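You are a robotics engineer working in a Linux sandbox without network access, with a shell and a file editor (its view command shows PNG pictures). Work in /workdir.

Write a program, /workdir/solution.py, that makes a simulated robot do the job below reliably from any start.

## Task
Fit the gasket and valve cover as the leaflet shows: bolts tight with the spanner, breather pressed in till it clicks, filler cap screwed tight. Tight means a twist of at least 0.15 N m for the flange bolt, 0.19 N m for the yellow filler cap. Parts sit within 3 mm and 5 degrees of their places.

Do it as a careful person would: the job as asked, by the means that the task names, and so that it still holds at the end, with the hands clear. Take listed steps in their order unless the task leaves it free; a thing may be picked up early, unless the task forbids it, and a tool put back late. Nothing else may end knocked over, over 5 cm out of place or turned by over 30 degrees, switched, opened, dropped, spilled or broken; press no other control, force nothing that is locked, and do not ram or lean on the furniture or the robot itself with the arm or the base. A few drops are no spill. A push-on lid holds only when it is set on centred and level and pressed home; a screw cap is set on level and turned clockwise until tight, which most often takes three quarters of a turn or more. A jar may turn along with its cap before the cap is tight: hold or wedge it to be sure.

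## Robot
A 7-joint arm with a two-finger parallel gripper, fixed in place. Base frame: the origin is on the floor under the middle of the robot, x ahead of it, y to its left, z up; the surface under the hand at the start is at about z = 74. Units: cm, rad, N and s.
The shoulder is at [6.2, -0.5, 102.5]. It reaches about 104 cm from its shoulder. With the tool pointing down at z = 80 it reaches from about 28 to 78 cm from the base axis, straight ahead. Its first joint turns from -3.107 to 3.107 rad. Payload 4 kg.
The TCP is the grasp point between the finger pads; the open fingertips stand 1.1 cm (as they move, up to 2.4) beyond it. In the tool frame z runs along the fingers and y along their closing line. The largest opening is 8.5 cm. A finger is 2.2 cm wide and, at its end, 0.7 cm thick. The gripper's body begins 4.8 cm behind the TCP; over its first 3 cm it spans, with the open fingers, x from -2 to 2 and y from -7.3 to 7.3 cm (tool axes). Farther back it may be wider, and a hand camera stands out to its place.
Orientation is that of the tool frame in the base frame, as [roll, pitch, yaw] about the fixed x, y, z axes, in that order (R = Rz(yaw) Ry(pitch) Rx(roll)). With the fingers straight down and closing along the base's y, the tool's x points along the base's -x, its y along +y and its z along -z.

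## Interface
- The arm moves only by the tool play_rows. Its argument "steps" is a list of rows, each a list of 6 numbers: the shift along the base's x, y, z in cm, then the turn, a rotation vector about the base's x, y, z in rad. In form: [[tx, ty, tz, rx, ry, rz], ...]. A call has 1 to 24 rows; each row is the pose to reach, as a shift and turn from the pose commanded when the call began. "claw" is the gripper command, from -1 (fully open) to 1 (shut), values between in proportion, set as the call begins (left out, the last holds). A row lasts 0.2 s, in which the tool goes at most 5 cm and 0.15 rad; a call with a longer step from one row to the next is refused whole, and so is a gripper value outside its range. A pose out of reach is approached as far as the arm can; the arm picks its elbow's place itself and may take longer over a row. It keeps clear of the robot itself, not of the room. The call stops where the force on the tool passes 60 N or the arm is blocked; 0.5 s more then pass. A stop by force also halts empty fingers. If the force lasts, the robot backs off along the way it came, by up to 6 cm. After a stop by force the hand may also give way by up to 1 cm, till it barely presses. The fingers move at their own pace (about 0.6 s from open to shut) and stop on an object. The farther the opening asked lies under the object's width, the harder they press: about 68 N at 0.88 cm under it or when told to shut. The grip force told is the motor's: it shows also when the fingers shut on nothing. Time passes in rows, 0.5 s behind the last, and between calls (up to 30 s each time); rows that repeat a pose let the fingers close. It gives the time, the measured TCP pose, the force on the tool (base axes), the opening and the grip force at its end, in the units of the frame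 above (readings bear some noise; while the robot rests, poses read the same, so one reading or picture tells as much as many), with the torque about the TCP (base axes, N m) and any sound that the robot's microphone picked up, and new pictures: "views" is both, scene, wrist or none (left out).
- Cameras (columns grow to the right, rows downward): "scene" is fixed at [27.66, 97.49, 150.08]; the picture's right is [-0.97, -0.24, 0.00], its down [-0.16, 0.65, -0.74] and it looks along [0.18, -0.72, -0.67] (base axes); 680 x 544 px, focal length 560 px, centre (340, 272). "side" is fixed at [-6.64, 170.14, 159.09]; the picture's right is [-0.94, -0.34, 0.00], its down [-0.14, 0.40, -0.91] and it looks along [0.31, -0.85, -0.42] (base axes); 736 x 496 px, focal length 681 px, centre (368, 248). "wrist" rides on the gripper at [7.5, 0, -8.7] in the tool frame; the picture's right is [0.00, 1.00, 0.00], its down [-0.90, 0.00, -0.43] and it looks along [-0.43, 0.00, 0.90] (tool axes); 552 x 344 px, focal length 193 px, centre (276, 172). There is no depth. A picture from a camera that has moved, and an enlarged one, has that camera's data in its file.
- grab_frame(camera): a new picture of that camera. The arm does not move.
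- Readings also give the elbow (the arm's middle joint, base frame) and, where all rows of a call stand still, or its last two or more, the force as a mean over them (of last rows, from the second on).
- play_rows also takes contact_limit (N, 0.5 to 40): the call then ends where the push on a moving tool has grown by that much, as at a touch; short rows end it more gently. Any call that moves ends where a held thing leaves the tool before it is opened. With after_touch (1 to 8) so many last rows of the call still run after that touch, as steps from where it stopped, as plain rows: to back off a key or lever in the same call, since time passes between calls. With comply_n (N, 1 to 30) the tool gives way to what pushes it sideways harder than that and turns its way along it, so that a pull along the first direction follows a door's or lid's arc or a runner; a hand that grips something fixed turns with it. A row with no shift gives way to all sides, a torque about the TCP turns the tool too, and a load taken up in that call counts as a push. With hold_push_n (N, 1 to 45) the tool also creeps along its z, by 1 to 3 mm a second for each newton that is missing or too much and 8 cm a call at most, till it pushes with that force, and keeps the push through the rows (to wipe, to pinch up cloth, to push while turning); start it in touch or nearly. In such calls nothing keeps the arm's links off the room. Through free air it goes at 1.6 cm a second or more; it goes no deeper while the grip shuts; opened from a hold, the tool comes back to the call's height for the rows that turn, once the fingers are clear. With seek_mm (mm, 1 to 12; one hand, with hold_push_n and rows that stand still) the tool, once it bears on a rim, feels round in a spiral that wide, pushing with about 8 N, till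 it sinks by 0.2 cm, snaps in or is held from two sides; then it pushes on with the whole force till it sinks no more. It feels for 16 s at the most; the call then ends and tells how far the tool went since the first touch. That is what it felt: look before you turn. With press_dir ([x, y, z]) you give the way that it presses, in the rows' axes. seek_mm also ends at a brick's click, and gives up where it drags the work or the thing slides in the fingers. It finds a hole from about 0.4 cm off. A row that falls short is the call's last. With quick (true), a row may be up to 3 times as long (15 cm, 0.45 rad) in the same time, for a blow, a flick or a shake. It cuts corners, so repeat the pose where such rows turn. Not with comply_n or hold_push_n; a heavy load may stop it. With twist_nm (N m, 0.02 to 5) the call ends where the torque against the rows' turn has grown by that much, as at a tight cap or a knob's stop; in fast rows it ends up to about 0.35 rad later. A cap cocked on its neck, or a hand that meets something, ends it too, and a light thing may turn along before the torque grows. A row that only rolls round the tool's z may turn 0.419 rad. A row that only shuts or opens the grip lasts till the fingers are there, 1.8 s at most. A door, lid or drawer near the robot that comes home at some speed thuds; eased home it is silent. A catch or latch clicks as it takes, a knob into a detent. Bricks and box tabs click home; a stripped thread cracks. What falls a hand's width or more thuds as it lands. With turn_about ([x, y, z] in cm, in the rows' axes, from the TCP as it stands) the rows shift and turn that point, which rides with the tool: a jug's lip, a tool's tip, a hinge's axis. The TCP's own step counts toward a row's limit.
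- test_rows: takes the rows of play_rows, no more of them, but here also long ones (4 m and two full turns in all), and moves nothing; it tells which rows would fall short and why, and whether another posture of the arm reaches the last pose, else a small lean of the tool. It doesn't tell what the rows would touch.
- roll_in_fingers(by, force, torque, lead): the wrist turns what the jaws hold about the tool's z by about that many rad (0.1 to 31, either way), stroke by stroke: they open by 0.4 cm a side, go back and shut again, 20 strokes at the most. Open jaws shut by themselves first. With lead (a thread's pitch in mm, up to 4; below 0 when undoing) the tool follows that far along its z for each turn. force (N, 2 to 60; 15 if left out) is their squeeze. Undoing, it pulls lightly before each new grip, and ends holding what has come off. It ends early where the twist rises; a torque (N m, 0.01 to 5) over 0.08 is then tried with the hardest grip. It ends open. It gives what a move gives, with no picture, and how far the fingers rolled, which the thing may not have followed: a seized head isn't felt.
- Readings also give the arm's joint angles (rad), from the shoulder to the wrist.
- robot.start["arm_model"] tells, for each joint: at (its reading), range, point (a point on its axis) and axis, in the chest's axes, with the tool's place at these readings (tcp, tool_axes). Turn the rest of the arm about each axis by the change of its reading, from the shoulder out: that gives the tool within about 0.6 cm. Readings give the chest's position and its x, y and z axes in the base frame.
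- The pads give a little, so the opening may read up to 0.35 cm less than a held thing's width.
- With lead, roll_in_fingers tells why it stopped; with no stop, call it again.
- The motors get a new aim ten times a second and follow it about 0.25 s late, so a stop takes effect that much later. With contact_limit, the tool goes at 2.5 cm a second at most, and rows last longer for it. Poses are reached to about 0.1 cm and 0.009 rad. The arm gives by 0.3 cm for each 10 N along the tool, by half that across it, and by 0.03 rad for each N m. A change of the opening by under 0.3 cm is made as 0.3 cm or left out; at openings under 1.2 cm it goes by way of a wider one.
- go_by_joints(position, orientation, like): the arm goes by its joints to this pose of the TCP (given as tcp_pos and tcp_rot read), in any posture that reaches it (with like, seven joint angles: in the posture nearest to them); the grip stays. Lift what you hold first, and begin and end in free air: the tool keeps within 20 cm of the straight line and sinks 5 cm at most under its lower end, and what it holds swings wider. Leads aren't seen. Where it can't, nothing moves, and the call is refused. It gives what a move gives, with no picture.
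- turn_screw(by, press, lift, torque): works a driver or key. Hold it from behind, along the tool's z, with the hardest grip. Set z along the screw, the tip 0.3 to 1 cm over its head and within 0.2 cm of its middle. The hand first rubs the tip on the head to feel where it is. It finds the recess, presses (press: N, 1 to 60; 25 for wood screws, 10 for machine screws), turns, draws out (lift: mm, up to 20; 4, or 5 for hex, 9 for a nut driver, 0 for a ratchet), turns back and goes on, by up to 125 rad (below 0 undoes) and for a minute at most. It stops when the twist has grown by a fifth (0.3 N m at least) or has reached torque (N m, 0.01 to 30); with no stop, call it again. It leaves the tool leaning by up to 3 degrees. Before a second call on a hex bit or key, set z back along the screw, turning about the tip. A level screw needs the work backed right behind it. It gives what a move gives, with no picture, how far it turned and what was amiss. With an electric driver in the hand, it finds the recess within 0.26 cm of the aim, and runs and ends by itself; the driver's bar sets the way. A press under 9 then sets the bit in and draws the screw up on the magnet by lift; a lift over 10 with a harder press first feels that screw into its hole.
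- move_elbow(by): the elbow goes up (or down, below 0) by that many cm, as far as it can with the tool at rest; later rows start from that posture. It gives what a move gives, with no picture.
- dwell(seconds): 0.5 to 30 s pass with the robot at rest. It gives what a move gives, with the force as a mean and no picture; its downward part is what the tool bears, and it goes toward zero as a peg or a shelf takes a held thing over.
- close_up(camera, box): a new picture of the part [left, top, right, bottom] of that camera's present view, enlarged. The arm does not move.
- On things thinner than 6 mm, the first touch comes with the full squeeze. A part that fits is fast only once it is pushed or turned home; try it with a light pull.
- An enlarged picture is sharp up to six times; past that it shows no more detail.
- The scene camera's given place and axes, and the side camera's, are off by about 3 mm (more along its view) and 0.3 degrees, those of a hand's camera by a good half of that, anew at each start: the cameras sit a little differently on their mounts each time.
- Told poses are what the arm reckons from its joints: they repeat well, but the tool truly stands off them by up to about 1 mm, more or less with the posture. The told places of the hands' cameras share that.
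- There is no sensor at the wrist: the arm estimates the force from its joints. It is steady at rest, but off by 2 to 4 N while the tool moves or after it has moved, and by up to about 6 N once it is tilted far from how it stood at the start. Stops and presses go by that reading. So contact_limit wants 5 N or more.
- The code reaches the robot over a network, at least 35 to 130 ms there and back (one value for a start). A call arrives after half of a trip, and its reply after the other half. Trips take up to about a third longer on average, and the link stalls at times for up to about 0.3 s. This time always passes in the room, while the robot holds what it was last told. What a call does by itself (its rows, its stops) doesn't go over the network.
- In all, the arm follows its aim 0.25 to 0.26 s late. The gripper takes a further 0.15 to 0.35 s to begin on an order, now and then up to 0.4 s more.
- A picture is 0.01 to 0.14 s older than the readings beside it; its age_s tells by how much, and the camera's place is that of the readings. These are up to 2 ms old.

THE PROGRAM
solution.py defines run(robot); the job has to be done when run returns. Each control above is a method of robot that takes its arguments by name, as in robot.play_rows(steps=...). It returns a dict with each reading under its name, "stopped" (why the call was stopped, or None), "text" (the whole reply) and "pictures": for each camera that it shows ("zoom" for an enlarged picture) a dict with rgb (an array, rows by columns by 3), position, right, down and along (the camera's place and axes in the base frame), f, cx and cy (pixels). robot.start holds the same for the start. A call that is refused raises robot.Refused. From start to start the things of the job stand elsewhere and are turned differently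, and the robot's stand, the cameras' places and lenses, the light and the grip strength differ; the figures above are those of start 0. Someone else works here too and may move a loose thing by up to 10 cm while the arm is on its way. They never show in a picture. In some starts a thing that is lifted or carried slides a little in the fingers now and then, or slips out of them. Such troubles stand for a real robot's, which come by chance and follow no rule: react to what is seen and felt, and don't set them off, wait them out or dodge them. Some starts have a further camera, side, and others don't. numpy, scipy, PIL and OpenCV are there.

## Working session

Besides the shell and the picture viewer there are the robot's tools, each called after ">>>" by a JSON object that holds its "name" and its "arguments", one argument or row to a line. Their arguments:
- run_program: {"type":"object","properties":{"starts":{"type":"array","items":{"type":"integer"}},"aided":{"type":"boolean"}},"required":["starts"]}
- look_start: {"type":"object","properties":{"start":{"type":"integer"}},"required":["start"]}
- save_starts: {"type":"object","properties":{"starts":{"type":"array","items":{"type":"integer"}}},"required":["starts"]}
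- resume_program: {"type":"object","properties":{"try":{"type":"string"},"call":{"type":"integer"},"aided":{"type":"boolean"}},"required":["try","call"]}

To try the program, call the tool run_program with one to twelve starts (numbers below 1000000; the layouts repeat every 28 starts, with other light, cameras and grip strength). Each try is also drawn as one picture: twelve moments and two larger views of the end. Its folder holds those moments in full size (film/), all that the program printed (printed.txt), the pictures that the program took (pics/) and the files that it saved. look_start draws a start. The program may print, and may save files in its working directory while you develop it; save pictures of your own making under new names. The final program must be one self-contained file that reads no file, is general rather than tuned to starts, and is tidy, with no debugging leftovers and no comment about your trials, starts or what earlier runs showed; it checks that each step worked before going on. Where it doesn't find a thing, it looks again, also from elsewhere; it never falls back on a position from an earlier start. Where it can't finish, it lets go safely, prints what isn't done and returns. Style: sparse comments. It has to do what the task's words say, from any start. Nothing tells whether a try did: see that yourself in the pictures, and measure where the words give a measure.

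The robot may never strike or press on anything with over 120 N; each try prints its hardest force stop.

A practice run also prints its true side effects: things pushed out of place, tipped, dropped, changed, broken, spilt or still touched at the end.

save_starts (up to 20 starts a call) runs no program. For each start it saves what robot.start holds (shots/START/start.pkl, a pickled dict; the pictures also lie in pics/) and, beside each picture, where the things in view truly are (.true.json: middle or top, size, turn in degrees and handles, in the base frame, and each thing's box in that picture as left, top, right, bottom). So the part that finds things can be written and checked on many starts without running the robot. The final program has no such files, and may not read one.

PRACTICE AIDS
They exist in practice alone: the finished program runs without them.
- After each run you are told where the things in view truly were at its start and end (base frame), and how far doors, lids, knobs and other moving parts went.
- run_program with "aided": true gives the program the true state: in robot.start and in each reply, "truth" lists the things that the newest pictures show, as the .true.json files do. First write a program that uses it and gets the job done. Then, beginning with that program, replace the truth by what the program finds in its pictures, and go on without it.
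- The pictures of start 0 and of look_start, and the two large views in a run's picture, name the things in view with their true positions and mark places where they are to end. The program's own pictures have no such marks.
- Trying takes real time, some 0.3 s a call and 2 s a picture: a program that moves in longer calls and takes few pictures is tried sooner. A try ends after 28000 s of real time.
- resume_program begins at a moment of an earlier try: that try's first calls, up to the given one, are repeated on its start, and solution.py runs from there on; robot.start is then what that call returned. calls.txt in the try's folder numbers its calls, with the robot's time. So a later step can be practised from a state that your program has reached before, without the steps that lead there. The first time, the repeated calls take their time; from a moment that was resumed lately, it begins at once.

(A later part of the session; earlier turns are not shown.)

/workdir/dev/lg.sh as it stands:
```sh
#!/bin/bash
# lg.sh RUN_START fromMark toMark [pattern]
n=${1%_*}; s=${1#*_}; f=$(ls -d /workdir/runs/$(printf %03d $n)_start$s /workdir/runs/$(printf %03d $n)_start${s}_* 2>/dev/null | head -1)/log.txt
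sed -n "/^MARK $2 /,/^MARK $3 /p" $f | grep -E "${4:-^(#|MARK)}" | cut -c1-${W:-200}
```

```bash
cd /workdir; cat src/z_dev.py | head -80 | cut -c1-220
```

```text
# DEV-ONLY SECTION
import pickle, inspect, time
DEV = dict(n=0, truth=None, log=None)
STD = ('clock','tcp_pos','tcp_rot','ft_force','torque','opening','finger_force','joint angles','elbow','chest position','chest axes',"joints allow a turn about the tool's z of")
def dev_log(*a):
    if DEV['log'] is None: DEV['log'] = open('log.txt', 'w')
    builtins.print(*a, file=DEV['log'], flush=True)
def dev_picture(reply, view, camera):
    DEV['n'] += 1
    who = [f.function for f in inspect.stack(0)[2:6]]
    view.number = DEV['n']
    pic = dict(reply['pictures']['zoom']); pic['rgb'] = cv2.imencode('.png', view.rgb)[1]
    pickle.dump(dict(pic=pic, p=view.tool.p, R=view.tool.R, cp=view.pose.p, cR=view.pose.R, truth=reply.get('truth'), opening=view.opening, who=who, camera=camera), open('v%03d.pkl' % DEV['n'], 'wb'))
    dev_log('PIC', DEV['n'], camera, who)
class DevRobot:
    def __init__(self, robot):
        self.r = robot; self.Refused = robot.Refused; self.n = 0
        s = dict(robot.start)
        if 'arm_model' not in s or s.get('clock', 1) > 0:
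            s = dict(robot.dwell(seconds=0.5)); s['pictures'] = {}
            for k in ('wrist', 'scene', 'side'):
                s['pictures'][k] = robot.grab_frame(camera=k)['pictures'][k]
            self.n = 4
        self.start = s; DEV['rng'] = np.random.default_rng(int(abs(sum(s['pictures']['scene']['position'])) * 1000) + SEED)
    def __getattr__(self, name):
        def f(**kw):
            job = DEV.get('job'); part = job and job.hand.part
            if name == 'go_by_joints' and part and INJECT.get(part.name, 0) > DEV['rng'].random():
                INJECT[part.name] *= INJECT.get('decay', 0)
                t = min(DEV['rng'].uniform(0.1, 1.15), 1); q = job.arm.q + t * (np.array(kw['like']) - job.arm.q); P = forward(q)[2]
                try: self.r.go_by_joints(position=P.p.tolist(), orientation=Rotation.from_matrix(P.R).as_euler('xyz').tolist(), like=q.tolist()); self.n += 1
                except self.Refused: pass
                self.r.play_rows(steps=[[0] * 6] * 4, claw=float(max(1 - 2 * (job.arm.opening + DEV['rng'].uniform(0.8, 2.5)) / 8.5, -1)))
                r = dict(self.r.play_rows(steps=[[0] * 6] * 4, claw=1.0)); self.n += 1
                r['stopped'] = 'INJECTED: the held thing left the tool'; r['text'] += '\n' + r['stopped']
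                dev_log('# INJECT', part.name, round(t, 2))
            else: r = getattr(self.r, name)(**kw)
            self.n += 1
            if r.get('truth'): DEV['truth'] = r['truth']
            if 'tcp_pos' in r:
                k = {a: round(b, 2) if isinstance(b, float) else b for a, b in kw.items() if a not in ('steps', 'like', 'position', 'orientation')}
                extra = [l for l in r['text'].split('\n') if l.split(':')[0] not in STD and l != r['stopped'] and not l.startswith('stops so')]
                who = [x.function for x in inspect.stack(0)[1:7] if x.function not in ('play', 'line', 'call', 'shift', 'run', '<module>')][:2]
                DEV['line'] = ' '.join(map(str, (self.n, r['clock'], name[:4], k, r['tcp_pos'], r['tcp_rot'], 'F', r['ft_force'], 'T', r['torque'], 'o', r['opening'], r['finger_force'], (r['stopped'] or '').split('; the 
                dev_log(DEV['line'], '/'.join(who), 'q', r['joint angles'])
            return r
        return f
def say(*a):
    a = [np.round(x, 2).tolist() if isinstance(x, (np.ndarray, float)) else '<%s %s>' % (np.round(x.p, 2).tolist(), np.round(np.degrees(rotvec(x.R)), 1).tolist()) if isinstance(x, Pose) else x for x in a]
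    dev_log('#', *a)
def last(tag=''): dev_log('#', DEV['line'])
def tru(name): return [t for t in DEV['truth'] or [] if name in t['name']]

def dev_fit(fit, views):
    import os
    DEV['f'] = DEV.get('f', 0) + 1
    rec = [(getattr(e.view, 'number', 0), e.view.project(fit.pose(e.points)).astype(np.float32), e.found.astype(np.float32), e.weight.astype(np.float32)) for e in fit.edges]
    pickle.dump((rec, fit.quality, fit.pose.p, fit.pose.R), open('fits.pkl', 'ab'))
def tru(name): return [(t['centre'], t['yaw'], t['tilt']) for t in DEV['truth'] or [] if name in t['name']]

def dev_err(part, pose, frame=None):
    c = pose(part.shape.middle * ([1, 0, 0] if part is spanner else 1)); T = tru(part.name)
    if not T: return part.name[:3] + '?'
    t = min(T, key=lambda t: np.linalg.norm(t[0] - c)); d = np.array(t[0]) - c
    if frame: d = d @ frame.R
    return '%s(%d,%d,%d;%d)' % (part.name[:3], *np.round(d * 10), t[2])
def dev_enc(x):
    if isinstance(x, Pose): return ('POSE', x.p.tolist(), x.R.tolist())
    if isinstance(x, Part): return ('PART', (PARTS + (stick,)).index(x))
    if isinstance(x, Hold): return [('HOLD', i, HOLDS[p].index(x)) for i, p in enumerate(PARTS) if x in HOLDS[p]][0]
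    if isinstance(x, np.ndarray): return ('ARR', x.tolist())
    if isinstance(x, dict): return {dev_enc(k): dev_enc(v) for k, v in x.items() if not isinstance(v, (Arm, Bench, View, Hand))}
    if isinstance(x, Likeness): return ('LIKE', dev_enc(vars(x)))
    if isinstance(x, list): return [dev_enc(v) for v in x]
    if isinstance(x, np.generic): return x.item()
    return x if isinstance(x, (int, float, str, set, tuple)) else None
def dev_dec(x):
    if isinstance(x, tuple) and x and x[0] == 'LIKE': o = Likeness.__new__(Likeness); vars(o).update(dev_dec(x[1])); return o
```

```bash
cd /workdir; W=260 dev/lg.sh 32_84 4 4r '.' | tail -n +32 | head -40;  W=260 dev/lg.sh 32_84 2 3 '^#'; python dev/pv.py 32_84 46-53 59-66 -c 4 -k 0.75 2>&1 | cut -c1-200
```

```text
PIC 59 wrist ['ear_views', 'seated', 'fit_bolt', 'f']
PIC 60 wrist ['ear_views', 'seated', 'fit_bolt', 'f']
PIC 61 wrist ['ear_views', 'seated', 'fit_bolt', 'f']
PIC 62 wrist ['ear_views', 'seated', 'fit_bolt', 'f']
132 270.7 go_b {} [52.68, 6.92, 103.08] [2.712, -0.314, 1.497] F [1.4, -0.7, 0.4] T [0.14, 0.03, 0.27] o 2.6 0.2   swing/go q [-0.091, 0.127, -0.07, 1.918, -0.414, 0.677, 1.721]
PIC 63 wrist ['ear_views', 'seated', 'fit_bolt', 'f']
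PIC 64 wrist ['ear_views', 'seated', 'fit_bolt', 'f']
PIC 65 wrist ['ear_views', 'seated', 'fit_bolt', 'f']
PIC 66 wrist ['ear_views', 'seated', 'fit_bolt', 'f']
# laid cover <[0.01, -0.02, 0.45] [-1.2, -1.7, -0.1]> <[0.11, 0.1, 0.0] [0.0, 0.0, 0.2]> 0.37 0.9316165 0.19 0.9 cov? []
137 277.5 go_b {} [56.33, 13.39, 101.44] [-3.14, -0.143, 0.26] F [0.1, -0.4, 2.1] T [-0.03, -0.08, 0.07] o 2.6 0.1   swing/go q [0.267, 0.428, 0.019, 1.422, -0.012, 1.148, 0.014]
PIC 67 wrist ['pictures', 'measure', 'locate', 'locate']
PIC 68 wrist ['pictures', 'measure', 'locate', 'locate']
# measure cover 1 0.79 0.0 cov?
140 281.4 go_b {} [49.79, 11.74, 97.68] [3.138, -0.588, 0.263] F [1.1, 0.4, 0.9] T [-0.04, -0.02, 0.1] o 2.6 0.1   swing/go q [0.264, 0.112, 0.003, 2.187, 0.005, 0.255, -0.002]
PIC 69 wrist ['pictures', 'measure', 'locate', 'locate']
PIC 70 wrist ['pictures', 'measure', 'locate', 'locate']
# measure cover 2 0.67 0.0 cov?
# rest 8.94 True cov?
143 284.1 play {'claw': -0.46} [49.81, 11.75, 97.67] [3.138, -0.588, 0.263] F [1.0, 0.2, 0.9] T [-0.03, -0.03, 0.12] o 6.19 0.0  ['mean force: [1.06, 0.39, 0.99]'] grip/grasp q [0.264, 0.112, 0.003, 2.185, 0.003, 0.257, -0.002]
144 288.5 go_b {} [61.77, 14.95, 92.31] [3.11, 0.026, 1.571] F [-1.2, -1.2, 0.9] T [0.02, -0.16, 0.06] o 6.19 0.0   swing/go q [0.284, 0.714, 0.014, 1.215, 0.028, 1.189, 1.286]
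# grasp cover 0 0.0 6.2 <[0.0, -0.3, 5.87] [127.3, 127.3, 0.0]>
PIC 71 wrist ['pictures', 'confirm', 'grasp', 'take']
PIC 72 wrist ['pictures', 'confirm', 'grasp', 'take']
# hover <[0.0, -0.01, -0.0] [-0.0, 0.0, -0.2]> 0.54
147 291.1 play {'contact_limit': 10} [61.87, 14.87, 88.33] [3.11, 0.026, 1.569] F [0.2, -1.3, 1.3] T [0.11, -0.04, 0.07] o 6.19 0.0   settle/grasp q [0.281, 0.756, 0.009, 1.271, 0.031, 1.091, 1.281]
148 292.9 play {'claw': 1.0} [61.86, 14.88, 88.35] [3.11, 0.026, 1.569] F [-0.2, -1.6, 1.1] T [0.14, -0.06, 0.05] o 4.01 72.9  ['mean force: [-0.12, -1.53, 1.32]'] grip/grasp q [0.281, 0.756, 0.009, 1.271, 0.031, 1.093, 1.281]
149 294.7 play {'contact_limit': 25} [61.75, 14.99, 89.23] [3.103, 0.037, 1.567] F [-0.2, 1.1, -5.6] T [-0.07, 0.06, -0.01] o 4.01 72.8 stopped in row 4: the force on the tool changed by as much as was asked  lift/grasp q [0.29, 0.742, 0.01, 1.269, 0.044, 1.10
150 295.9 play {'contact_limit': 25} [61.93, 14.87, 88.42] [3.119, 0.007, 1.573] F [-2.1, 1.5, -3.0] T [0.07, 0.24, 0.22] o 4.01 72.9   grasp/take q [0.258, 0.757, -0.01, 1.262, 0.021, 1.1, 1.299]
151 297.4 play {'claw': -0.46} [62.04, 14.77, 88.41] [3.119, 0.007, 1.564] F [1.3, -0.4, 0.6] T [0.0, 0.11, 0.05] o 6.23 0.0  ['mean force: [-0.03, 0.33, -0.06]'] grip/release q [0.258, 0.759, -0.007, 1.258, 0.019, 1.101, 1.292]
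152 299.8 play {'contact_limit': 25} [61.87, 14.76, 92.42] [3.119, 0.005, 1.564] F [0.9, -1.1, -0.1] T [0.16, 0.18, -0.08] o 6.23 0.1   release/grasp q [0.257, 0.717, -0.012, 1.206, 0.021, 1.197, 1.292]
PRINT put in bolt 1: the cover does not come free
# TROUBLE put in bolt 1 the cover does not come free
153 301.8 play {'contact_limit': 25} [61.85, 14.77, 95.41] [3.119, 0.005, 1.564] F [0.1, -2.0, -0.6] T [0.23, -0.14, 0.07] o 6.23 0.0   let_go/attempt q [0.255, 0.693, -0.016, 1.152, 0.023, 1.276, 1.292]
MARK 4r 153 put in bolt 1 cpu 45
# measure gasket 1 0.89 0.0 gas?
# measure gasket 2 0.86 0.0 gas?
# rest 0.28 True gas?
# grasp gasket 0 0 3.0 <[-4.72, 4.3, 2.29] [127.3, -127.3, 0.0]>
# hover <[-0.06, 0.11, 0.0] [0.0, 0.0, -0.0]> 0.75
# sight 0.88
# follow <[0.04, -0.09, 0.06] [-0.2, 0.1, -0.1]> gas?
# laid gasket <[-0.01, 0.1, 0.02] [0.1, -0.4, 0.2]> <[-0.01, 0.11, 0.0] [0.0, 0.0, 0.2]> 0.94 0.7833573 0.13 0.09 gas? []
```

View /workdir/dev/v.png

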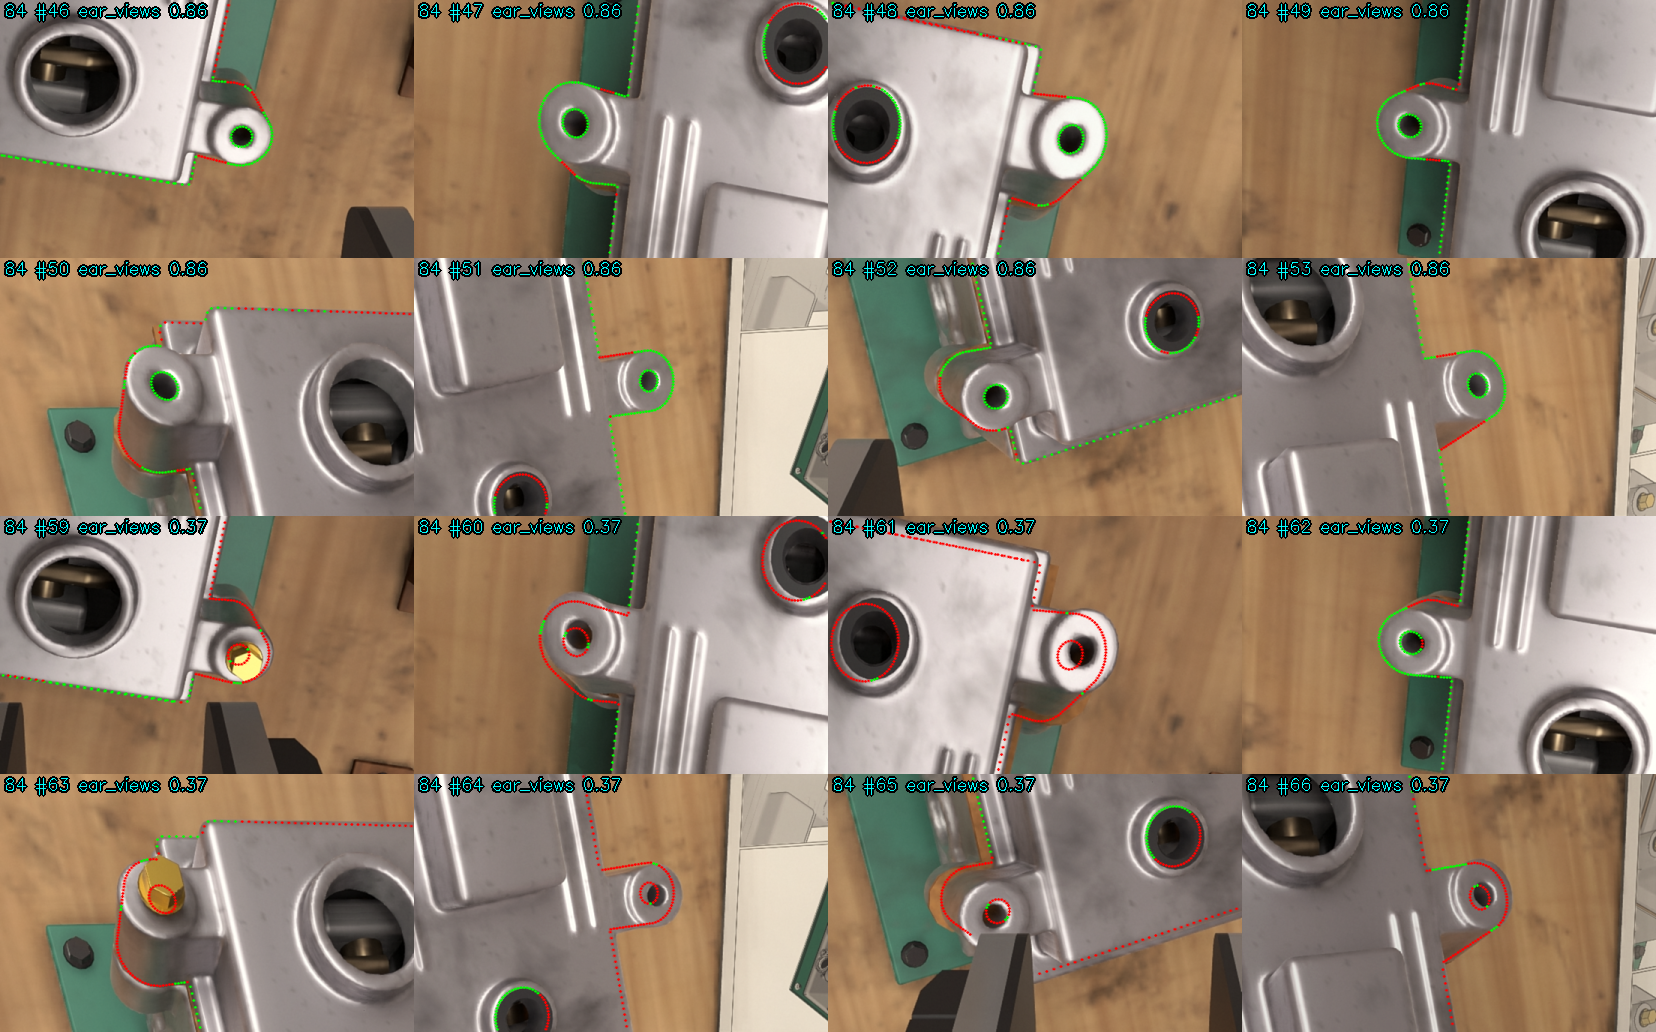

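```bash
cd /workdir; W=220 dev/lg.sh 32_90 2 4rrr '^(#|MARK)' | head -90
```

```text
MARK 2 31 lay the gasket cpu 36
# measure gasket 1 0.87 0.0 gas?
# measure gasket 2 0.87 0.0 gas?
# rest 0.18 True gas?
# grasp gasket 1 0 3.0 <[-4.72, -4.3, 2.29] [127.3, 127.3, 0.0]>
# hover <[-0.0, -0.01, 0.0] [0.0, 0.0, -0.0]> 0.91
# TROUBLE lay the gasket the gasket slipped out of the fingers
MARK 2r 46 lay the gasket cpu 37
# search gasket 3 0.34 <[50.92, -0.84, 75.22] [-0.0, 0.0, -0.2]> gas?
# measure gasket 1 0.87 0.0 gas?
# measure gasket 2 0.89 0.0 gas?
# rest 0.14 True gas?
# grasp gasket 1 0 3.0 <[-4.72, -4.3, 2.29] [127.3, 127.3, 0.0]>
# hover <[-0.03, -0.03, 0.0] [0.0, 0.0, -0.0]> 0.91
# sight 0.84
# follow <[0.06, 0.04, 0.08] [-0.0, 1.1, -0.1]> gas?
# laid gasket <[0.01, -0.04, -0.06] [0.3, 0.0, -0.2]> <[0.02, -0.02, 0.0] [0.0, 0.0, -0.1]> 0.93 0.8868357 0.06 0.14 gas? []
MARK 3 84 lay the cover cpu 45
# measure cover 1 0.61 0.0 cov?
# measure cover 2 0.67 0.0 cov?
# rest 0.2 True cov?
# grasp cover 11 1.26 6.2 <[0.0, 0.12, 5.98] [114.0, -114.0, 24.2]>
# hover <[0.11, -0.01, 0.0] [0.0, 0.0, 0.2]> 0.53
# refused it found no way there; nothing moved [0.85, 1.25, 0.03, 0.15, -0.3, 1.43, 0.7] [0.75, 0.84, 0.0, 0.74, 0.32, 1.84, -2.27]
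# sight 0.8
# follow <[0.05, -0.27, -0.46] [-1.2, -0.1, 0.0]> cov?
# sight 0.78
# follow <[-0.02, -0.04, 0.02] [-0.2, 0.1, 0.0]> cov?
# lower -0.08
# laid cover <[-0.05, -0.0, -0.08] [0.1, -0.0, 0.1]> <[-0.06, -0.02, 0.0] [0.0, 0.0, 0.1]> 0.81 0.95196515 0.09 0.11 cov? []
MARK 4 128 put in bolt 1 cpu 48
# measure bolt 1 0.97 0.0 bol?
# measure bolt 2 0.97 0.0 bol?
# rest 0.07 False bol?
# grasp bolt 4 0.2 1.88 <[1.27, 0.0, 1.99] [0.0, 177.1, -0.0]>
# hover <[0.01, -0.0, 0.0] [-0.0, -0.0, 0.2]> 0.94
# follow <[0.01, -0.03, 0.05] [-0.2, -3.3, -0.1]> bol?
# aim bol? [-0.09, 0.01, 0.33]
# SEEK [-0.06, 0.03, -0.15]
# 152 331.6 play {'hold_push_n': 8, 'seek_mm': 5, 'press_dir': [0, 0, -1]} [43.5, 39.36, 86.6] [-0.314, -1.552, -2.847] F [-3.1, 0.2, -0.3] T [-0.15, -0.21, -0.01] o 0.55 58.9 stopped in row 3: it sank and bears again, o
# laid cover <[0.02, 0.04, -0.12] [0.2, 0.1, 0.4]> <[0.02, 0.04, 0.0] [0.0, 0.0, 0.3]> 0.84 0.97154605 0.1 0.17 cov? []
# over 0.0 [0.78, 0.7, 0.0, 1.29, 0.0, 1.15, 0.52]
# TROUBLE put in bolt 1 the bolt does not stand in its hole
MARK 4r 174 put in bolt 1 cpu 54
# search bolt 3 0.18 <[56.37, 57.92, 74.64] [-6.7, 1.6, 153.0]> bol?
# measure bolt 1 0.99 0.0 bol?
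# measure bolt 2 0.88 0.0 bol?
# rest 0.24 False bol?
# grasp bolt 461 2.56 3.51 <[1.07, 0.33, 2.04] [45.0, 145.4, -11.5]>
# hover <[-0.04, 0.02, -0.0] [-0.0, -0.0, 0.2]> 0.96
# follow <[0.08, -0.09, -0.27] [-0.4, -1.4, 0.7]> bol?
# follow <[0.02, -0.03, -0.01] [0.1, 0.1, -0.0]> bol?
# aim bol? [0.02, 0.03, 0.3]
# laid cover <[-0.14, -0.08, -0.33] [-1.0, 0.8, -0.8]> <[-0.06, -0.02, 0.0] [0.0, 0.0, -1.2]> 0.06 0.4364439 0.37 0.65 cov? []
# measure cover 1 0.33 0.0 cov?
# measure cover 2 0.26 0.0 cov?
# measure cover 3 0.25 0.08 cov?
# search cover 3 0.29 <[69.66, 12.49, 75.86] [3.2, -5.6, -157.2]> cov?
# measure cover 1 0.4 0.0 cov?
# measure cover 2 0.31 0.0 cov?
# measure cover 3 0.25 0.29 cov?
# search cover 3 0.01 <[96.56, 1.14, 86.66] [-46.9, 85.6, 135.4]> cov?
# search cover 3 0.27 <[69.28, 12.6, 75.4] [-8.6, -1.2, -156.5]> cov?
# measure cover 1 0.3 0.0 cov?
# measure cover 2 0.35 0.0 cov?
# measure cover 3 0.39 0.28 cov?
# rest 5.69 True cov?
# grasp cover 30 3.34 8.5 <[0.02, -0.3, 5.08] [178.2, 0.0, -25.1]>
# hover <[-0.02, -0.0, 0.01] [-0.0, -0.0, -0.0]> 0.61
# 270 599.9 play {'claw': 1.0} [70.47, 13.11, 82.66] [3.14, 0.019, -2.747] F [0.9, 0.3, -1.2] T [-0.06, -0.02, -0.08] o 0.0 49.4  ['mean force: [0.86, 0.35, -1.25]']
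# TROUBLE put in bolt 1 the cover was not gripped
MARK 4rr 273 put in bolt 1 cpu 128
# measure cover 1 0.48 0.0 cov?
# measure cover 2 0.4 0.0 cov?
# measure cover 3 0.36 0.29 cov?
# rest 5.63 True cov?
# grasp cover 33 3.76 8.5 <[0.04, -0.3, 5.12] [-0.0, -156.0, -0.0]>
# hover <[-0.02, 0.01, 0.0] [-0.0, -0.0, -0.0]> 0.28
# TROUBLE put in bolt 1 the cover is no longer where it was
MARK 4rrr 289 put in bolt 1 cpu 147
```

```bash
cd /workdir; grep -H "laid cover" runs/0[23]*/log.txt | awk -F: '{n[$1]++; if (n[$1]==2) print $0}' | cut -c6-150
```

```text
026_start19/log.txt:# laid cover <[-0.03, -0.04, -0.04] [-0.1, 0.2, 0.0]> <[-0.02, -0.05, 0.0] [0.0, 0.0, 0.0]> 0.53 0.06 0.09 cov(1,1,0;0) [([72
026_start25/log.txt:# laid cover <[-0.01, 0.02, -0.03] [0.1, 0.2, 0.2]> <[-0.01, 0.02, 0.0] [0.0, 0.0, 0.2]> 0.56 0.06 0.07 cov(0,0,0;0) [([62.0,
026_start26/log.txt:# laid cover <[-0.02, -0.04, -0.08] [-0.2, 0.4, 0.2]> <[-0.0, -0.03, 0.0] [0.0, 0.0, 0.2]> 0.43 0.06 0.17 cov(0,0,0;0) [([62.
026_start27/log.txt:# laid cover <[-0.05, 0.07, 0.02] [0.1, 0.2, -0.2]> <[-0.04, 0.08, 0.0] [0.0, 0.0, -0.2]> 0.48 0.13 0.07 cov(0,-1,0;0) [([56.
026_start3/log.txt:# laid cover <[-0.05, -0.01, -0.02] [-0.1, -0.7, 0.4]> <[-0.01, -0.01, 0.0] [0.0, 0.0, 0.1]> 0.4 0.03 0.18 cov(1,-1,0;0) [([67
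026_start4/log.txt:# laid cover <[-0.02, 0.05, -0.03] [0.2, 0.3, -0.1]> <[-0.02, 0.05, 0.0] [0.0, 0.0, -0.1]> 0.5 0.07 0.1 cov(1,-1,0;0) [([62.0,
026_start5/log.txt:# laid cover <[0.06, -0.05, 0.05] [-0.3, -0.2, -0.1]> <[0.07, -0.05, 0.0] [0.0, 0.0, -0.0]> 0.54 0.09 0.13 cov(-1,0,0;0) [([67
026_start9/log.txt:# laid cover <[-0.07, -0.04, -0.11] [-0.1, 0.3, 0.0]> <[-0.03, -0.05, 0.0] [0.0, 0.0, -0.0]> 0.39 0.06 0.17 cov(1,0,0;0) [([72
027_start19/log.txt:# laid cover <[-0.02, -0.06, -0.02] [-0.3, 0.2, 0.1]> <[-0.02, -0.06, 0.0] [0.0, 0.0, 0.2]> 0.78 0.9569611 0.09 0.1 cov(0,1,0
027_start28/log.txt:# laid cover <[-0.02, -0.0, 0.02] [-0.1, 0.1, 0.2]> <[-0.01, 0.0, 0.0] [0.0, 0.0, 0.2]> 0.83 0.94174194 0.06 0.06 cov(0,0,0;0
027_start35/log.txt:# laid cover <[-0.01, 0.01, -0.05] [-0.1, 0.1, 0.1]> <[-0.02, 0.01, 0.0] [0.0, 0.0, 0.1]> 0.76 0.9452862 0.04 0.09 cov(0,0,0;
027_start4/log.txt:# laid cover <[-0.05, -0.02, -0.04] [-0.0, 0.2, -0.2]> <[-0.04, -0.03, 0.0] [0.0, 0.0, -0.1]> 0.73 0.91063017 0.09 0.07 cov(0,
027_start42/log.txt:# laid cover <[-0.03, 0.06, -0.01] [-0.1, -0.2, -0.2]> <[-0.04, 0.06, 0.0] [0.0, 0.0, -0.2]> 0.8 0.93215156 0.11 0.04 cov(-1,
027_start44/log.txt:# laid cover <[0.48, -0.17, 0.17] [0.4, 2.4, 0.2]> <[0.92, -0.18, 0.0] [0.0, 0.0, 0.4]> 0.65 0.85862964 1.03 0.67 cov(1,1,2;2
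027_start46/log.txt:# laid cover <[0.01, -0.01, -0.04] [0.1, 0.2, 0.2]> <[0.01, -0.01, 0.0] [0.0, 0.0, 0.2]> 0.83 0.93181264 0.06 0.06 cov(0,0,0;
027_start49/log.txt:# laid cover <[-0.03, -0.09, 0.02] [-0.2, 0.2, 0.2]> <[-0.03, -0.09, 0.0] [0.0, 0.0, 0.3]> 0.83 0.9413972 0.15 0.07 cov(1,0,0
027_start50/log.txt:# laid cover <[0.06, 0.05, -0.05] [-0.2, -0.0, -0.1]> <[0.05, 0.04, 0.0] [0.0, 0.0, -0.1]> 0.77 0.9580601 0.08 0.09 cov(0,-1,
027_start9/log.txt:# laid cover <[-0.05, -0.05, -0.07] [-0.2, 0.2, -0.1]> <[-0.04, -0.05, 0.0] [0.0, 0.0, -0.1]> 0.75 0.93079185 0.09 0.12 cov(1,
032_start84/log.txt:# laid cover <[0.01, -0.02, 0.45] [-1.2, -1.7, -0.1]> <[0.11, 0.1, 0.0] [0.0, 0.0, 0.2]> 0.37 0.9316165 0.19 0.9 cov? []
032_start85/log.txt:# laid cover <[-0.04, 0.0, -0.02] [-0.1, 0.1, 0.1]> <[-0.04, -0.01, 0.0] [0.0, 0.0, 0.2]> 0.76 0.92644316 0.08 0.06 cov? []
032_start86/log.txt:# laid cover <[0.03, 0.06, -0.05] [-0.0, 0.3, -0.3]> <[0.03, 0.05, 0.0] [0.0, 0.0, -0.3]> 0.8 0.93543184 0.12 0.09 cov? []
032_start89/log.txt:# laid cover <[-0.01, -0.01, 0.02] [-0.3, 0.1, -0.2]> <[-0.0, -0.02, 0.0] [0.0, 0.0, -0.1]> 0.77 0.9174193 0.04 0.11 cov? []
032_start90/log.txt:# laid cover <[0.02, 0.04, -0.12] [0.2, 0.1, 0.4]> <[0.02, 0.04, 0.0] [0.0, 0.0, 0.3]> 0.84 0.97154605 0.1 0.17 cov? []
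032_start91/log.txt:# laid cover <[-0.02, -0.01, -0.04] [-0.3, -0.0, -0.1]> <[-0.03, -0.0, 0.0] [0.0, 0.0, -0.0]> 0.75 0.9381895 0.04 0.12 cov? [
032_start92/log.txt:# laid cover <[-0.02, 0.01, -0.04] [-0.2, 0.1, -0.1]> <[-0.03, 0.0, 0.0] [0.0, 0.0, -0.1]> 0.8 0.9295315 0.05 0.1 cov? []
032_start93/log.txt:# laid cover <[-0.01, -0.03, -0.0] [-0.2, 0.1, 0.2]> <[-0.01, -0.04, 0.0] [0.0, 0.0, 0.2]> 0.75 0.954263 0.08 0.05 cov? []
032_start94/log.txt:# laid cover <[-0.05, 0.03, -0.02] [-0.1, 0.1, -0.0]> <[-0.05, 0.03, 0.0] [0.0, 0.0, 0.0]> 0.74 0.939267 0.06 0.07 cov? []
032_start95/log.txt:# laid cover <[-0.04, 0.05, -0.05] [-0.1, 0.2, -0.1]> <[-0.05, 0.05, 0.0] [0.0, 0.0, -0.1]> 0.8 0.93257457 0.09 0.09 cov? []
```

```bash
cd /workdir; W=215 dev/lg.sh 32_90 4 4r '.' | sed -n '/^# follow/,$p' | grep -v "^PIC.*ear_views" | head -50; grep -n "^PIC" runs/032_start90/log.txt | awk '{print $2,$4}' | tr -d "[',\n" | cut -c500-1500
```

```text
# follow <[0.01, -0.03, 0.05] [-0.2, -3.3, -0.1]> bol?
147 318.0 play {'contact_limit': 10} [43.58, 39.39, 88.71] [0.337, -1.566, 2.803] F [-2.3, -0.7, -0.6] T [-0.06, -0.19, 0.12] o 0.55 59.2   settle/steer q [1.435, 1.141, 0.045, 1.946, -1.421, -1.527, 0.049]
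148 319.0 play {} [43.74, 39.36, 88.75] [0.316, -1.565, 2.824] F [-3.1, -0.1, -1.1] T [-0.05, -0.23, -0.1] o 0.55 59.0   settle/steer q [1.433, 1.141, 0.047, 1.946, -1.417, -1.525, 0.049]
149 320.1 play {} [43.57, 39.39, 88.76] [0.326, -1.566, 2.812] F [-2.3, 0.5, -0.7] T [0.04, -0.23, -0.14] o 0.55 59.1   settle/steer q [1.435, 1.141, 0.047, 1.946, -1.421, -1.527, 0.049]
# aim bol? [-0.09, 0.01, 0.33]
150 321.8 play {'contact_limit': 6} [43.52, 39.41, 88.22] [-2.492, -1.571, -0.649] F [-4.8, 0.8, -2.6] T [0.01, -0.27, -0.03] o 0.55 59.1 stopped in row 6: the force on the tool changed by as much as was asked  lowe
151 323.3 play {'contact_limit': 6} [43.59, 39.4, 88.27] [-0.056, -1.564, -3.089] F [-2.9, -0.2, 0.0] T [-0.03, -0.06, -0.07] o 0.55 59.3 stopped in row 5: the force on the tool changed by as much as was asked  lowe
# SEEK [-0.06, 0.03, -0.15]
152 331.6 play {'hold_push_n': 8, 'seek_mm': 5, 'press_dir': [0, 0, -1]} [43.5, 39.36, 86.6] [-0.314, -1.552, -2.847] F [-3.1, 0.2, -0.3] T [-0.15, -0.21, -0.01] o 0.55 58.9 stopped in row 3: it sank and bears again
# 152 331.6 play {'hold_push_n': 8, 'seek_mm': 5, 'press_dir': [0, 0, -1]} [43.5, 39.36, 86.6] [-0.314, -1.552, -2.847] F [-3.1, 0.2, -0.3] T [-0.15, -0.21, -0.01] o 0.55 58.9 stopped in row 3: it sank and bears aga
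153 333.2 play {'claw': 0.39} [43.5, 39.37, 86.6] [-0.325, -1.552, -2.836] F [-2.8, -0.3, -0.9] T [-0.03, -0.21, -0.02] o 2.6 0.1  ['mean force: [-3.11, -0.03, -0.43]', 'heard: thud'] grip/withdraw q [1.445, 1.208, 
154 334.4 play {'claw': 0.39} [43.5, 39.37, 86.59] [-0.316, -1.552, -2.845] F [-2.8, -0.2, -0.8] T [-0.02, -0.2, -0.02] o 2.6 0.1  ['mean force: [-2.81, -0.25, -0.84]'] grip/release q [1.445, 1.208, 0.054, 1.899, -1
155 336.5 play {'contact_limit': 25} [40.5, 39.43, 87.57] [-0.328, -1.552, -2.835] F [-2.6, -0.9, -1.1] T [0.12, -0.29, 0.06] o 2.6 0.1   release/withdraw q [1.497, 1.182, 0.024, 1.92, -1.508, -1.566, 0.031]
156 337.9 play {} [40.5, 39.38, 92.57] [-0.326, -1.552, -2.834] F [-2.6, -0.1, -1.2] T [-0.05, -0.39, -0.15] o 2.6 0.0   lift/go q [1.499, 1.054, 0.028, 1.974, -1.506, -1.559, 0.105]
157 341.2 go_b {} [43.2, 38.57, 95.92] [-2.246, -0.494, -0.855] F [-1.8, 0.5, -2.6] T [-0.02, -0.67, -0.07] o 2.6 0.1   swing/go q [1.213, 0.429, 0.073, 2.224, -1.162, -0.682, -0.442]
158 344.8 go_b {} [45.84, 37.72, 99.24] [-2.486, 0.147, -0.866] F [0.4, 2.2, -0.8] T [-0.19, -0.19, -0.19] o 2.6 0.0   swing/go q [0.836, 0.269, 0.19, 1.976, -0.675, 0.304, -0.998]
159 347.9 go_b {} [48.53, 36.88, 102.64] [-2.915, 0.173, -1.031] F [-0.3, 1.4, -0.6] T [-0.31, -0.04, -0.04] o 2.6 0.1   swing/go q [0.726, 0.449, 0.148, 1.384, -0.246, 1.086, -1.56]
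160 350.6 go_b {} [51.14, 36.11, 105.88] [3.14, -0.141, -1.394] F [1.0, -1.2, -0.2] T [0.02, 0.11, 0.01] o 2.6 0.0   swing/go q [0.747, 0.752, 0.031, 0.71, 0.099, 1.752, -2.103]
165 362.2 go_b {} [43.69, 19.25, 102.02] [2.784, -0.436, 1.497] F [-0.3, 2.4, -2.1] T [-0.19, -0.24, -0.14] o 2.6 0.1   swing/go q [0.213, 0.007, -0.075, 2.107, -0.469, 0.574, 1.468]
# laid cover <[0.02, 0.04, -0.12] [0.2, 0.1, 0.4]> <[0.02, 0.04, 0.0] [0.0, 0.0, 0.3]> 0.84 0.97154605 0.1 0.17 cov? []
# over 0.0 [0.78, 0.7, 0.0, 1.29, 0.0, 1.15, 0.52]
170 364.5 play {'claw': 0.48} [43.7, 19.24, 102.02] [2.784, -0.436, 1.506] F [0.0, 2.2, -1.8] T [-0.38, -0.16, -0.12] o 2.2 0.0  ['mean force: [-0.13, 2.25, -1.89]'] grip/stand_over q [0.211, 0.01, -0.073, 2.105, -0
171 368.1 go_b {} [45.59, 39.43, 90.69] [3.141, 0.0, 1.306] F [-0.2, 0.0, -1.6] T [-0.22, -0.17, -0.12] o 2.2 0.1   swing/go q [0.77, 0.703, -0.021, 1.29, 0.016, 1.147, 0.513]
172 369.9 play {'contact_limit': 10} [45.59, 39.41, 88.76] [3.141, 0.0, 1.306] F [-0.2, -0.2, -0.4] T [-0.2, -0.07, -0.02] o 2.2 0.0   settle/run_down q [0.768, 0.724, -0.023, 1.319, 0.017, 1.098, 0.513]
173 371.5 play {'claw': 0.86} [45.59, 39.41, 88.76] [3.141, 0.0, 1.306] F [0.0, -0.2, -0.5] T [-0.2, -0.05, -0.03] o 0.59 0.1  ['mean force: [-0.13, -0.19, -0.45]'] grip/run_down q [0.768, 0.724, -0.023, 1.319, 0.01
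PRINT put in bolt 1: the bolt does not stand in its hole
# TROUBLE put in bolt 1 the bolt does not stand in its hole
174 373.5 play {'contact_limit': 25} [45.57, 39.37, 91.77] [3.141, 0.0, 1.306] F [0.4, 0.3, -1.4] T [-0.19, 0.01, 0.0] o 0.59 0.1   let_go/attempt q [0.766, 0.693, -0.026, 1.276, 0.017, 1.173, 0.511]
MARK 4r 174 put in bolt 1 cpu 54
pictures47 pictures48 pictures49 pictures50 pictures51 pictures52 pictures53 pictures54 pictures55 ear_views56 ear_views57 ear_views58 ear_views59 ear_views60 ear_views61 ear_views62 ear_views63 pictures64 pictures65 pictures66 picture67 picture68 ear_views69 ear_views70 ear_views71 ear_views72 ear_views73 ear_views74 ear_views75 ear_views76 insert_bolt77 overviews78 overviews79 overviews80 pictures81 pictures82 pictures83 picture84 picture85 picture86 ear_views87 ear_views88 ear_views89 ear_views90 ear_views91 ear_views92 ear_views93 ear_views94 pictures95 pictures96 pictures97 pictures98 pictures99 pictures100 overviews101 overviews102 overviews103 pictures104 pictures105 pictures106 pictures107 pictures108 pictures109 overviews110 overviews111 overviews112 pictures113 pictures114 pictures115 pictures116 pictures117 pictures118 pictures119 pictures120 pictures121 pictures122 pictures123 pictures124 pictures125 pictures126 pictures127 pictures128 pictures129 pictures130 pictures131 pic
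```

```bash
cd /workdir; grep "^152 " runs/032_start90/log.txt | cut -c150-600;  python dev/pv.py 32_90 67 68 69 73 77 84 85 86 87-94 -c 4 -k 0.75 2>&1 | cut -c1-200; W=215 dev/lg.sh 32_90 4r 4rr '.' | sed -n '/^# grasp bolt/,/^# laid/p' | grep -v "^PIC.*ear_views" | head -50
```

```text
0.21, -0.01] o 0.55 58.9 stopped in row 3: it sank and bears again, or is held from two sides ['mean force: [-5.12, 0.51, 6.46]', 'the tool went since the first touch: [-0.08, -0.05, -0.01]'] feel_in/insert_bolt q [1.445, 1.208, 0.054, 1.899, -1.447, -1.536, 0.024]
# grasp bolt 461 2.56 3.51 <[1.07, 0.33, 2.04] [45.0, 145.4, -11.5]>
PIC 82 wrist ['pictures', 'confirm', 'grasp', 'take']
# hover <[-0.04, 0.02, -0.0] [-0.0, -0.0, 0.2]> 0.96
193 408.3 play {'contact_limit': 10} [55.1, 58.17, 76.64] [-3.086, 0.426, -1.037] F [1.0, 2.0, 0.2] T [-0.29, 0.15, 0.11] o 3.48 0.0   settle/grasp q [0.7, 1.325, -0.024, 0.503, -0.414, 1.208, -1.627]
194 410.1 play {'claw': 1.0} [55.13, 58.22, 76.8] [-3.084, 0.428, -1.037] F [0.3, 0.7, 1.4] T [-0.19, 0.17, -0.02] o 0.55 59.3  ['mean force: [0.53, 1.1, 0.91]'] grip/grasp q [0.7, 1.325, -0.024, 0.499, -0.414, 1.21
PIC 83 wrist ['picture', 'grasp', 'take', 'insert_bolt']
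196 412.7 play {'contact_limit': 25} [54.92, 58.05, 80.59] [-3.085, 0.426, -1.037] F [1.3, 1.7, -2.1] T [-0.14, 0.29, -0.03] o 0.55 58.8   lift/grasp q [0.702, 1.271, -0.021, 0.499, -0.408, 1.26, -1.651]
197 415.8 go_b {} [49.41, 49.23, 90.6] [-3.046, -0.306, -0.866] F [-0.9, -0.7, -0.9] T [-0.08, -0.36, -0.08] o 0.53 59.2   swing/go q [1.005, 0.944, 0.031, 0.855, 0.302, 1.344, -1.908]
198 418.6 go_b {} [43.83, 40.5, 100.61] [3.14, -1.073, -0.524] F [-2.1, -1.4, -0.3] T [-0.03, -0.44, 0.05] o 0.53 59.0   swing/go q [1.326, 0.778, 0.03, 1.363, 1.0, 1.492, -2.182]
199 420.2 play {} [43.83, 40.42, 90.48] [3.138, -1.073, -0.522] F [-0.5, -1.7, 0.7] T [0.09, -0.09, 0.2] o 0.53 59.1   go/go q [1.335, 0.93, 0.047, 1.429, 1.011, 1.368, -2.361]
PIC 84 wrist ['picture', 'watch', 'carry', 'insert_bolt']
# follow <[0.08, -0.09, -0.27] [-0.4, -1.4, 0.7]> bol?
201 421.8 play {} [43.39, 40.6, 90.58] [-3.123, -1.094, -0.551] F [-2.6, -0.8, 0.1] T [-0.05, -0.39, 0.19] o 0.53 59.3   go/go q [1.354, 0.944, 0.056, 1.419, 1.011, 1.389, -2.382]
PIC 85 wrist ['picture', 'watch', 'carry', 'insert_bolt']
# follow <[0.02, -0.03, -0.01] [0.1, 0.1, -0.0]> bol?
203 423.5 play {'contact_limit': 10} [43.41, 40.66, 89.17] [-3.121, -1.094, -0.551] F [-2.4, -1.8, 0.5] T [0.0, -0.2, 0.39] o 0.53 59.2   settle/steer q [1.354, 0.969, 0.058, 1.419, 1.011, 1.375, -2.403]
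# aim bol? [0.02, 0.03, 0.3]
204 426.5 play {'contact_limit': 6} [43.42, 40.63, 87.57] [-3.123, -1.094, -0.551] F [-2.3, -1.9, -0.3] T [-0.1, -0.19, 0.19] o 0.53 59.5   lower/insert_bolt q [1.347, 0.997, 0.042, 1.419, 1.025, 1.368, -2.433]
205 428.1 play {'claw': 0.39} [43.42, 40.64, 87.57] [-3.121, -1.094, -0.551] F [-2.4, -1.9, -0.3] T [-0.11, -0.2, 0.19] o 2.6 0.0  ['mean force: [-2.39, -1.87, -0.28]', 'heard: thud'] grip/withdraw q [1.347, 0.997, 
206 429.3 play {'claw': 0.39} [43.42, 40.64, 87.57] [-3.121, -1.094, -0.551] F [-2.4, -1.8, -0.2] T [-0.1, -0.19, 0.19] o 2.6 0.1  ['mean force: [-2.37, -1.86, -0.26]'] grip/release q [1.347, 0.997, 0.042, 1.419, 1.
207 431.6 play {'contact_limit': 25} [41.08, 41.95, 90.0] [-3.119, -1.094, -0.553] F [-2.0, -1.9, 1.0] T [0.1, -0.12, 0.1] o 2.6 0.1   release/withdraw q [1.386, 0.967, 0.031, 1.386, 0.993, 1.433, -2.398]
208 432.8 play {} [41.02, 41.97, 94.96] [-3.119, -1.093, -0.551] F [-4.0, -1.8, 0.7] T [0.16, -0.26, 0.36] o 2.6 0.0   lift/go q [1.388, 0.883, 0.033, 1.372, 0.984, 1.482, -2.316]
209 436.2 go_b {} [51.19, 36.04, 106.01] [-3.14, -0.141, -1.4] F [0.0, 0.8, 0.1] T [-0.26, -0.06, -0.02] o 2.6 0.0   swing/go q [0.742, 0.752, 0.021, 0.709, 0.106, 1.754, -2.11]
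214 447.8 go_b {} [43.66, 19.28, 102.04] [2.782, -0.437, 1.499] F [0.4, 1.6, -1.2] T [-0.16, 0.03, -0.03] o 2.6 0.0   swing/go q [0.248, 0.005, -0.04, 2.108, -0.469, 0.574, 1.468]
# laid cover <[-0.14, -0.08, -0.33] [-1.0, 0.8, -0.8]> <[-0.06, -0.02, 0.0] [0.0, 0.0, -1.2]> 0.06 0.4364439 0.37 0.65 cov? []
```

View /workdir/dev/v.png

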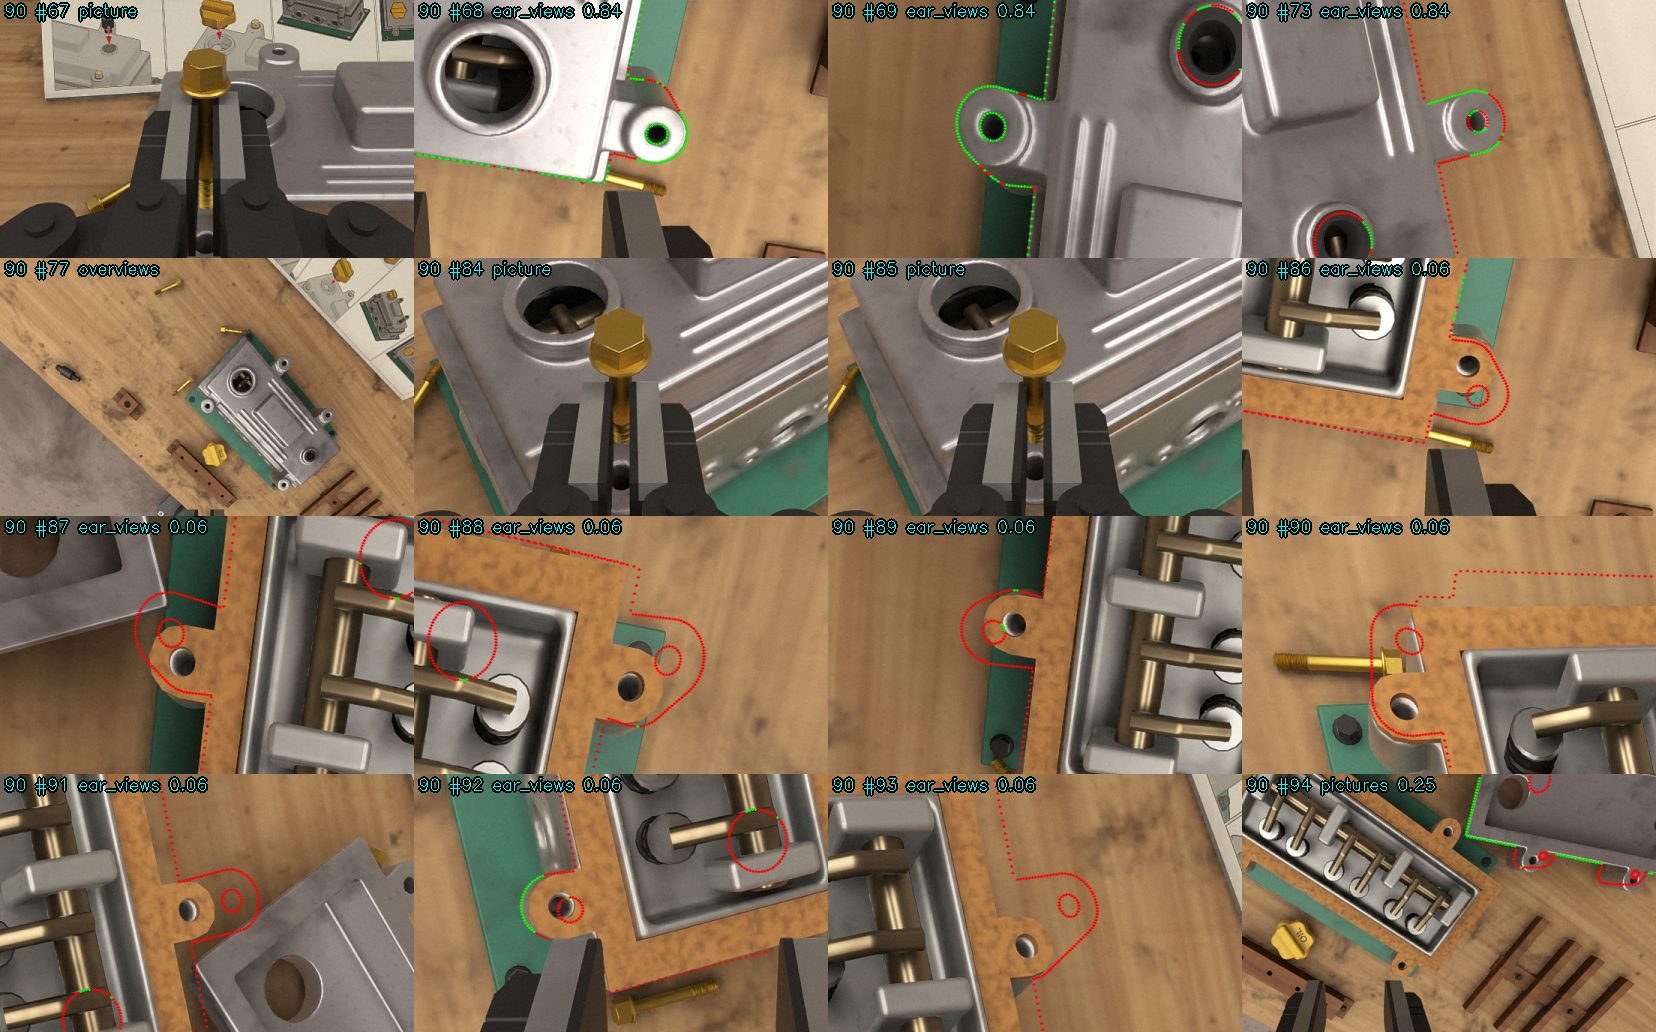

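```bash
cd /workdir; echo total; cat runs/0[123]*/log.txt | grep -c "'claw': 0.39}.*grip/withdraw"; grep -H "grip/withdraw" runs/0[123]*/log.txt | grep -i "thud" | cut -c6-90; echo; grep -H "PRINT.*does not stand" runs/0[123]*/log.txt | cut -c6-100; grep -c "SEEK" runs/032*/log.txt | tr '\n' ' '
```

```text
total
103
027_start9/log.txt:423 1266.0 play {'claw': 0.39} [77.0, 21.77, 88.0] [3.14, -0.722, 
032_start90/log.txt:153 333.2 play {'claw': 0.39} [43.5, 39.37, 86.6] [-0.325, -1.552
032_start90/log.txt:205 428.1 play {'claw': 0.39} [43.42, 40.64, 87.57] [-3.121, -1.0
032_start95/log.txt:221 788.3 play {'claw': 0.39} [51.07, 3.59, 87.61] [-3.138, -1.06

024_start11/log.txt:PRINT insert bolt 4: the bolt does not stand in its hole
024_start13/log.txt:PRINT insert bolt 3: the bolt does not stand in its hole
024_start17/log.txt:PRINT insert bolt 1: the bolt does not stand in its hole
027_start9/log.txt:PRINT put in bolt 4: the bolt does not stand in its hole
032_start90/log.txt:PRINT put in bolt 1: the bolt does not stand in its hole
032_start95/log.txt:PRINT put in bolt 3: the bolt does not stand in its hole
runs/032_start84/log.txt:0 runs/032_start85/log.txt:0 runs/032_start86/log.txt:0 runs/032_start87/log.txt:0 runs/032_start88/log.txt:0 runs/032_start89/log.txt:0 runs/032_start90/log.txt:1 runs/032_start91/log.txt:0 runs/032_start92/log.txt:0 runs/032_start93/log.txt:0 runs/032_start94/log.txt:0 runs/032_start95/log.txt:0 
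```

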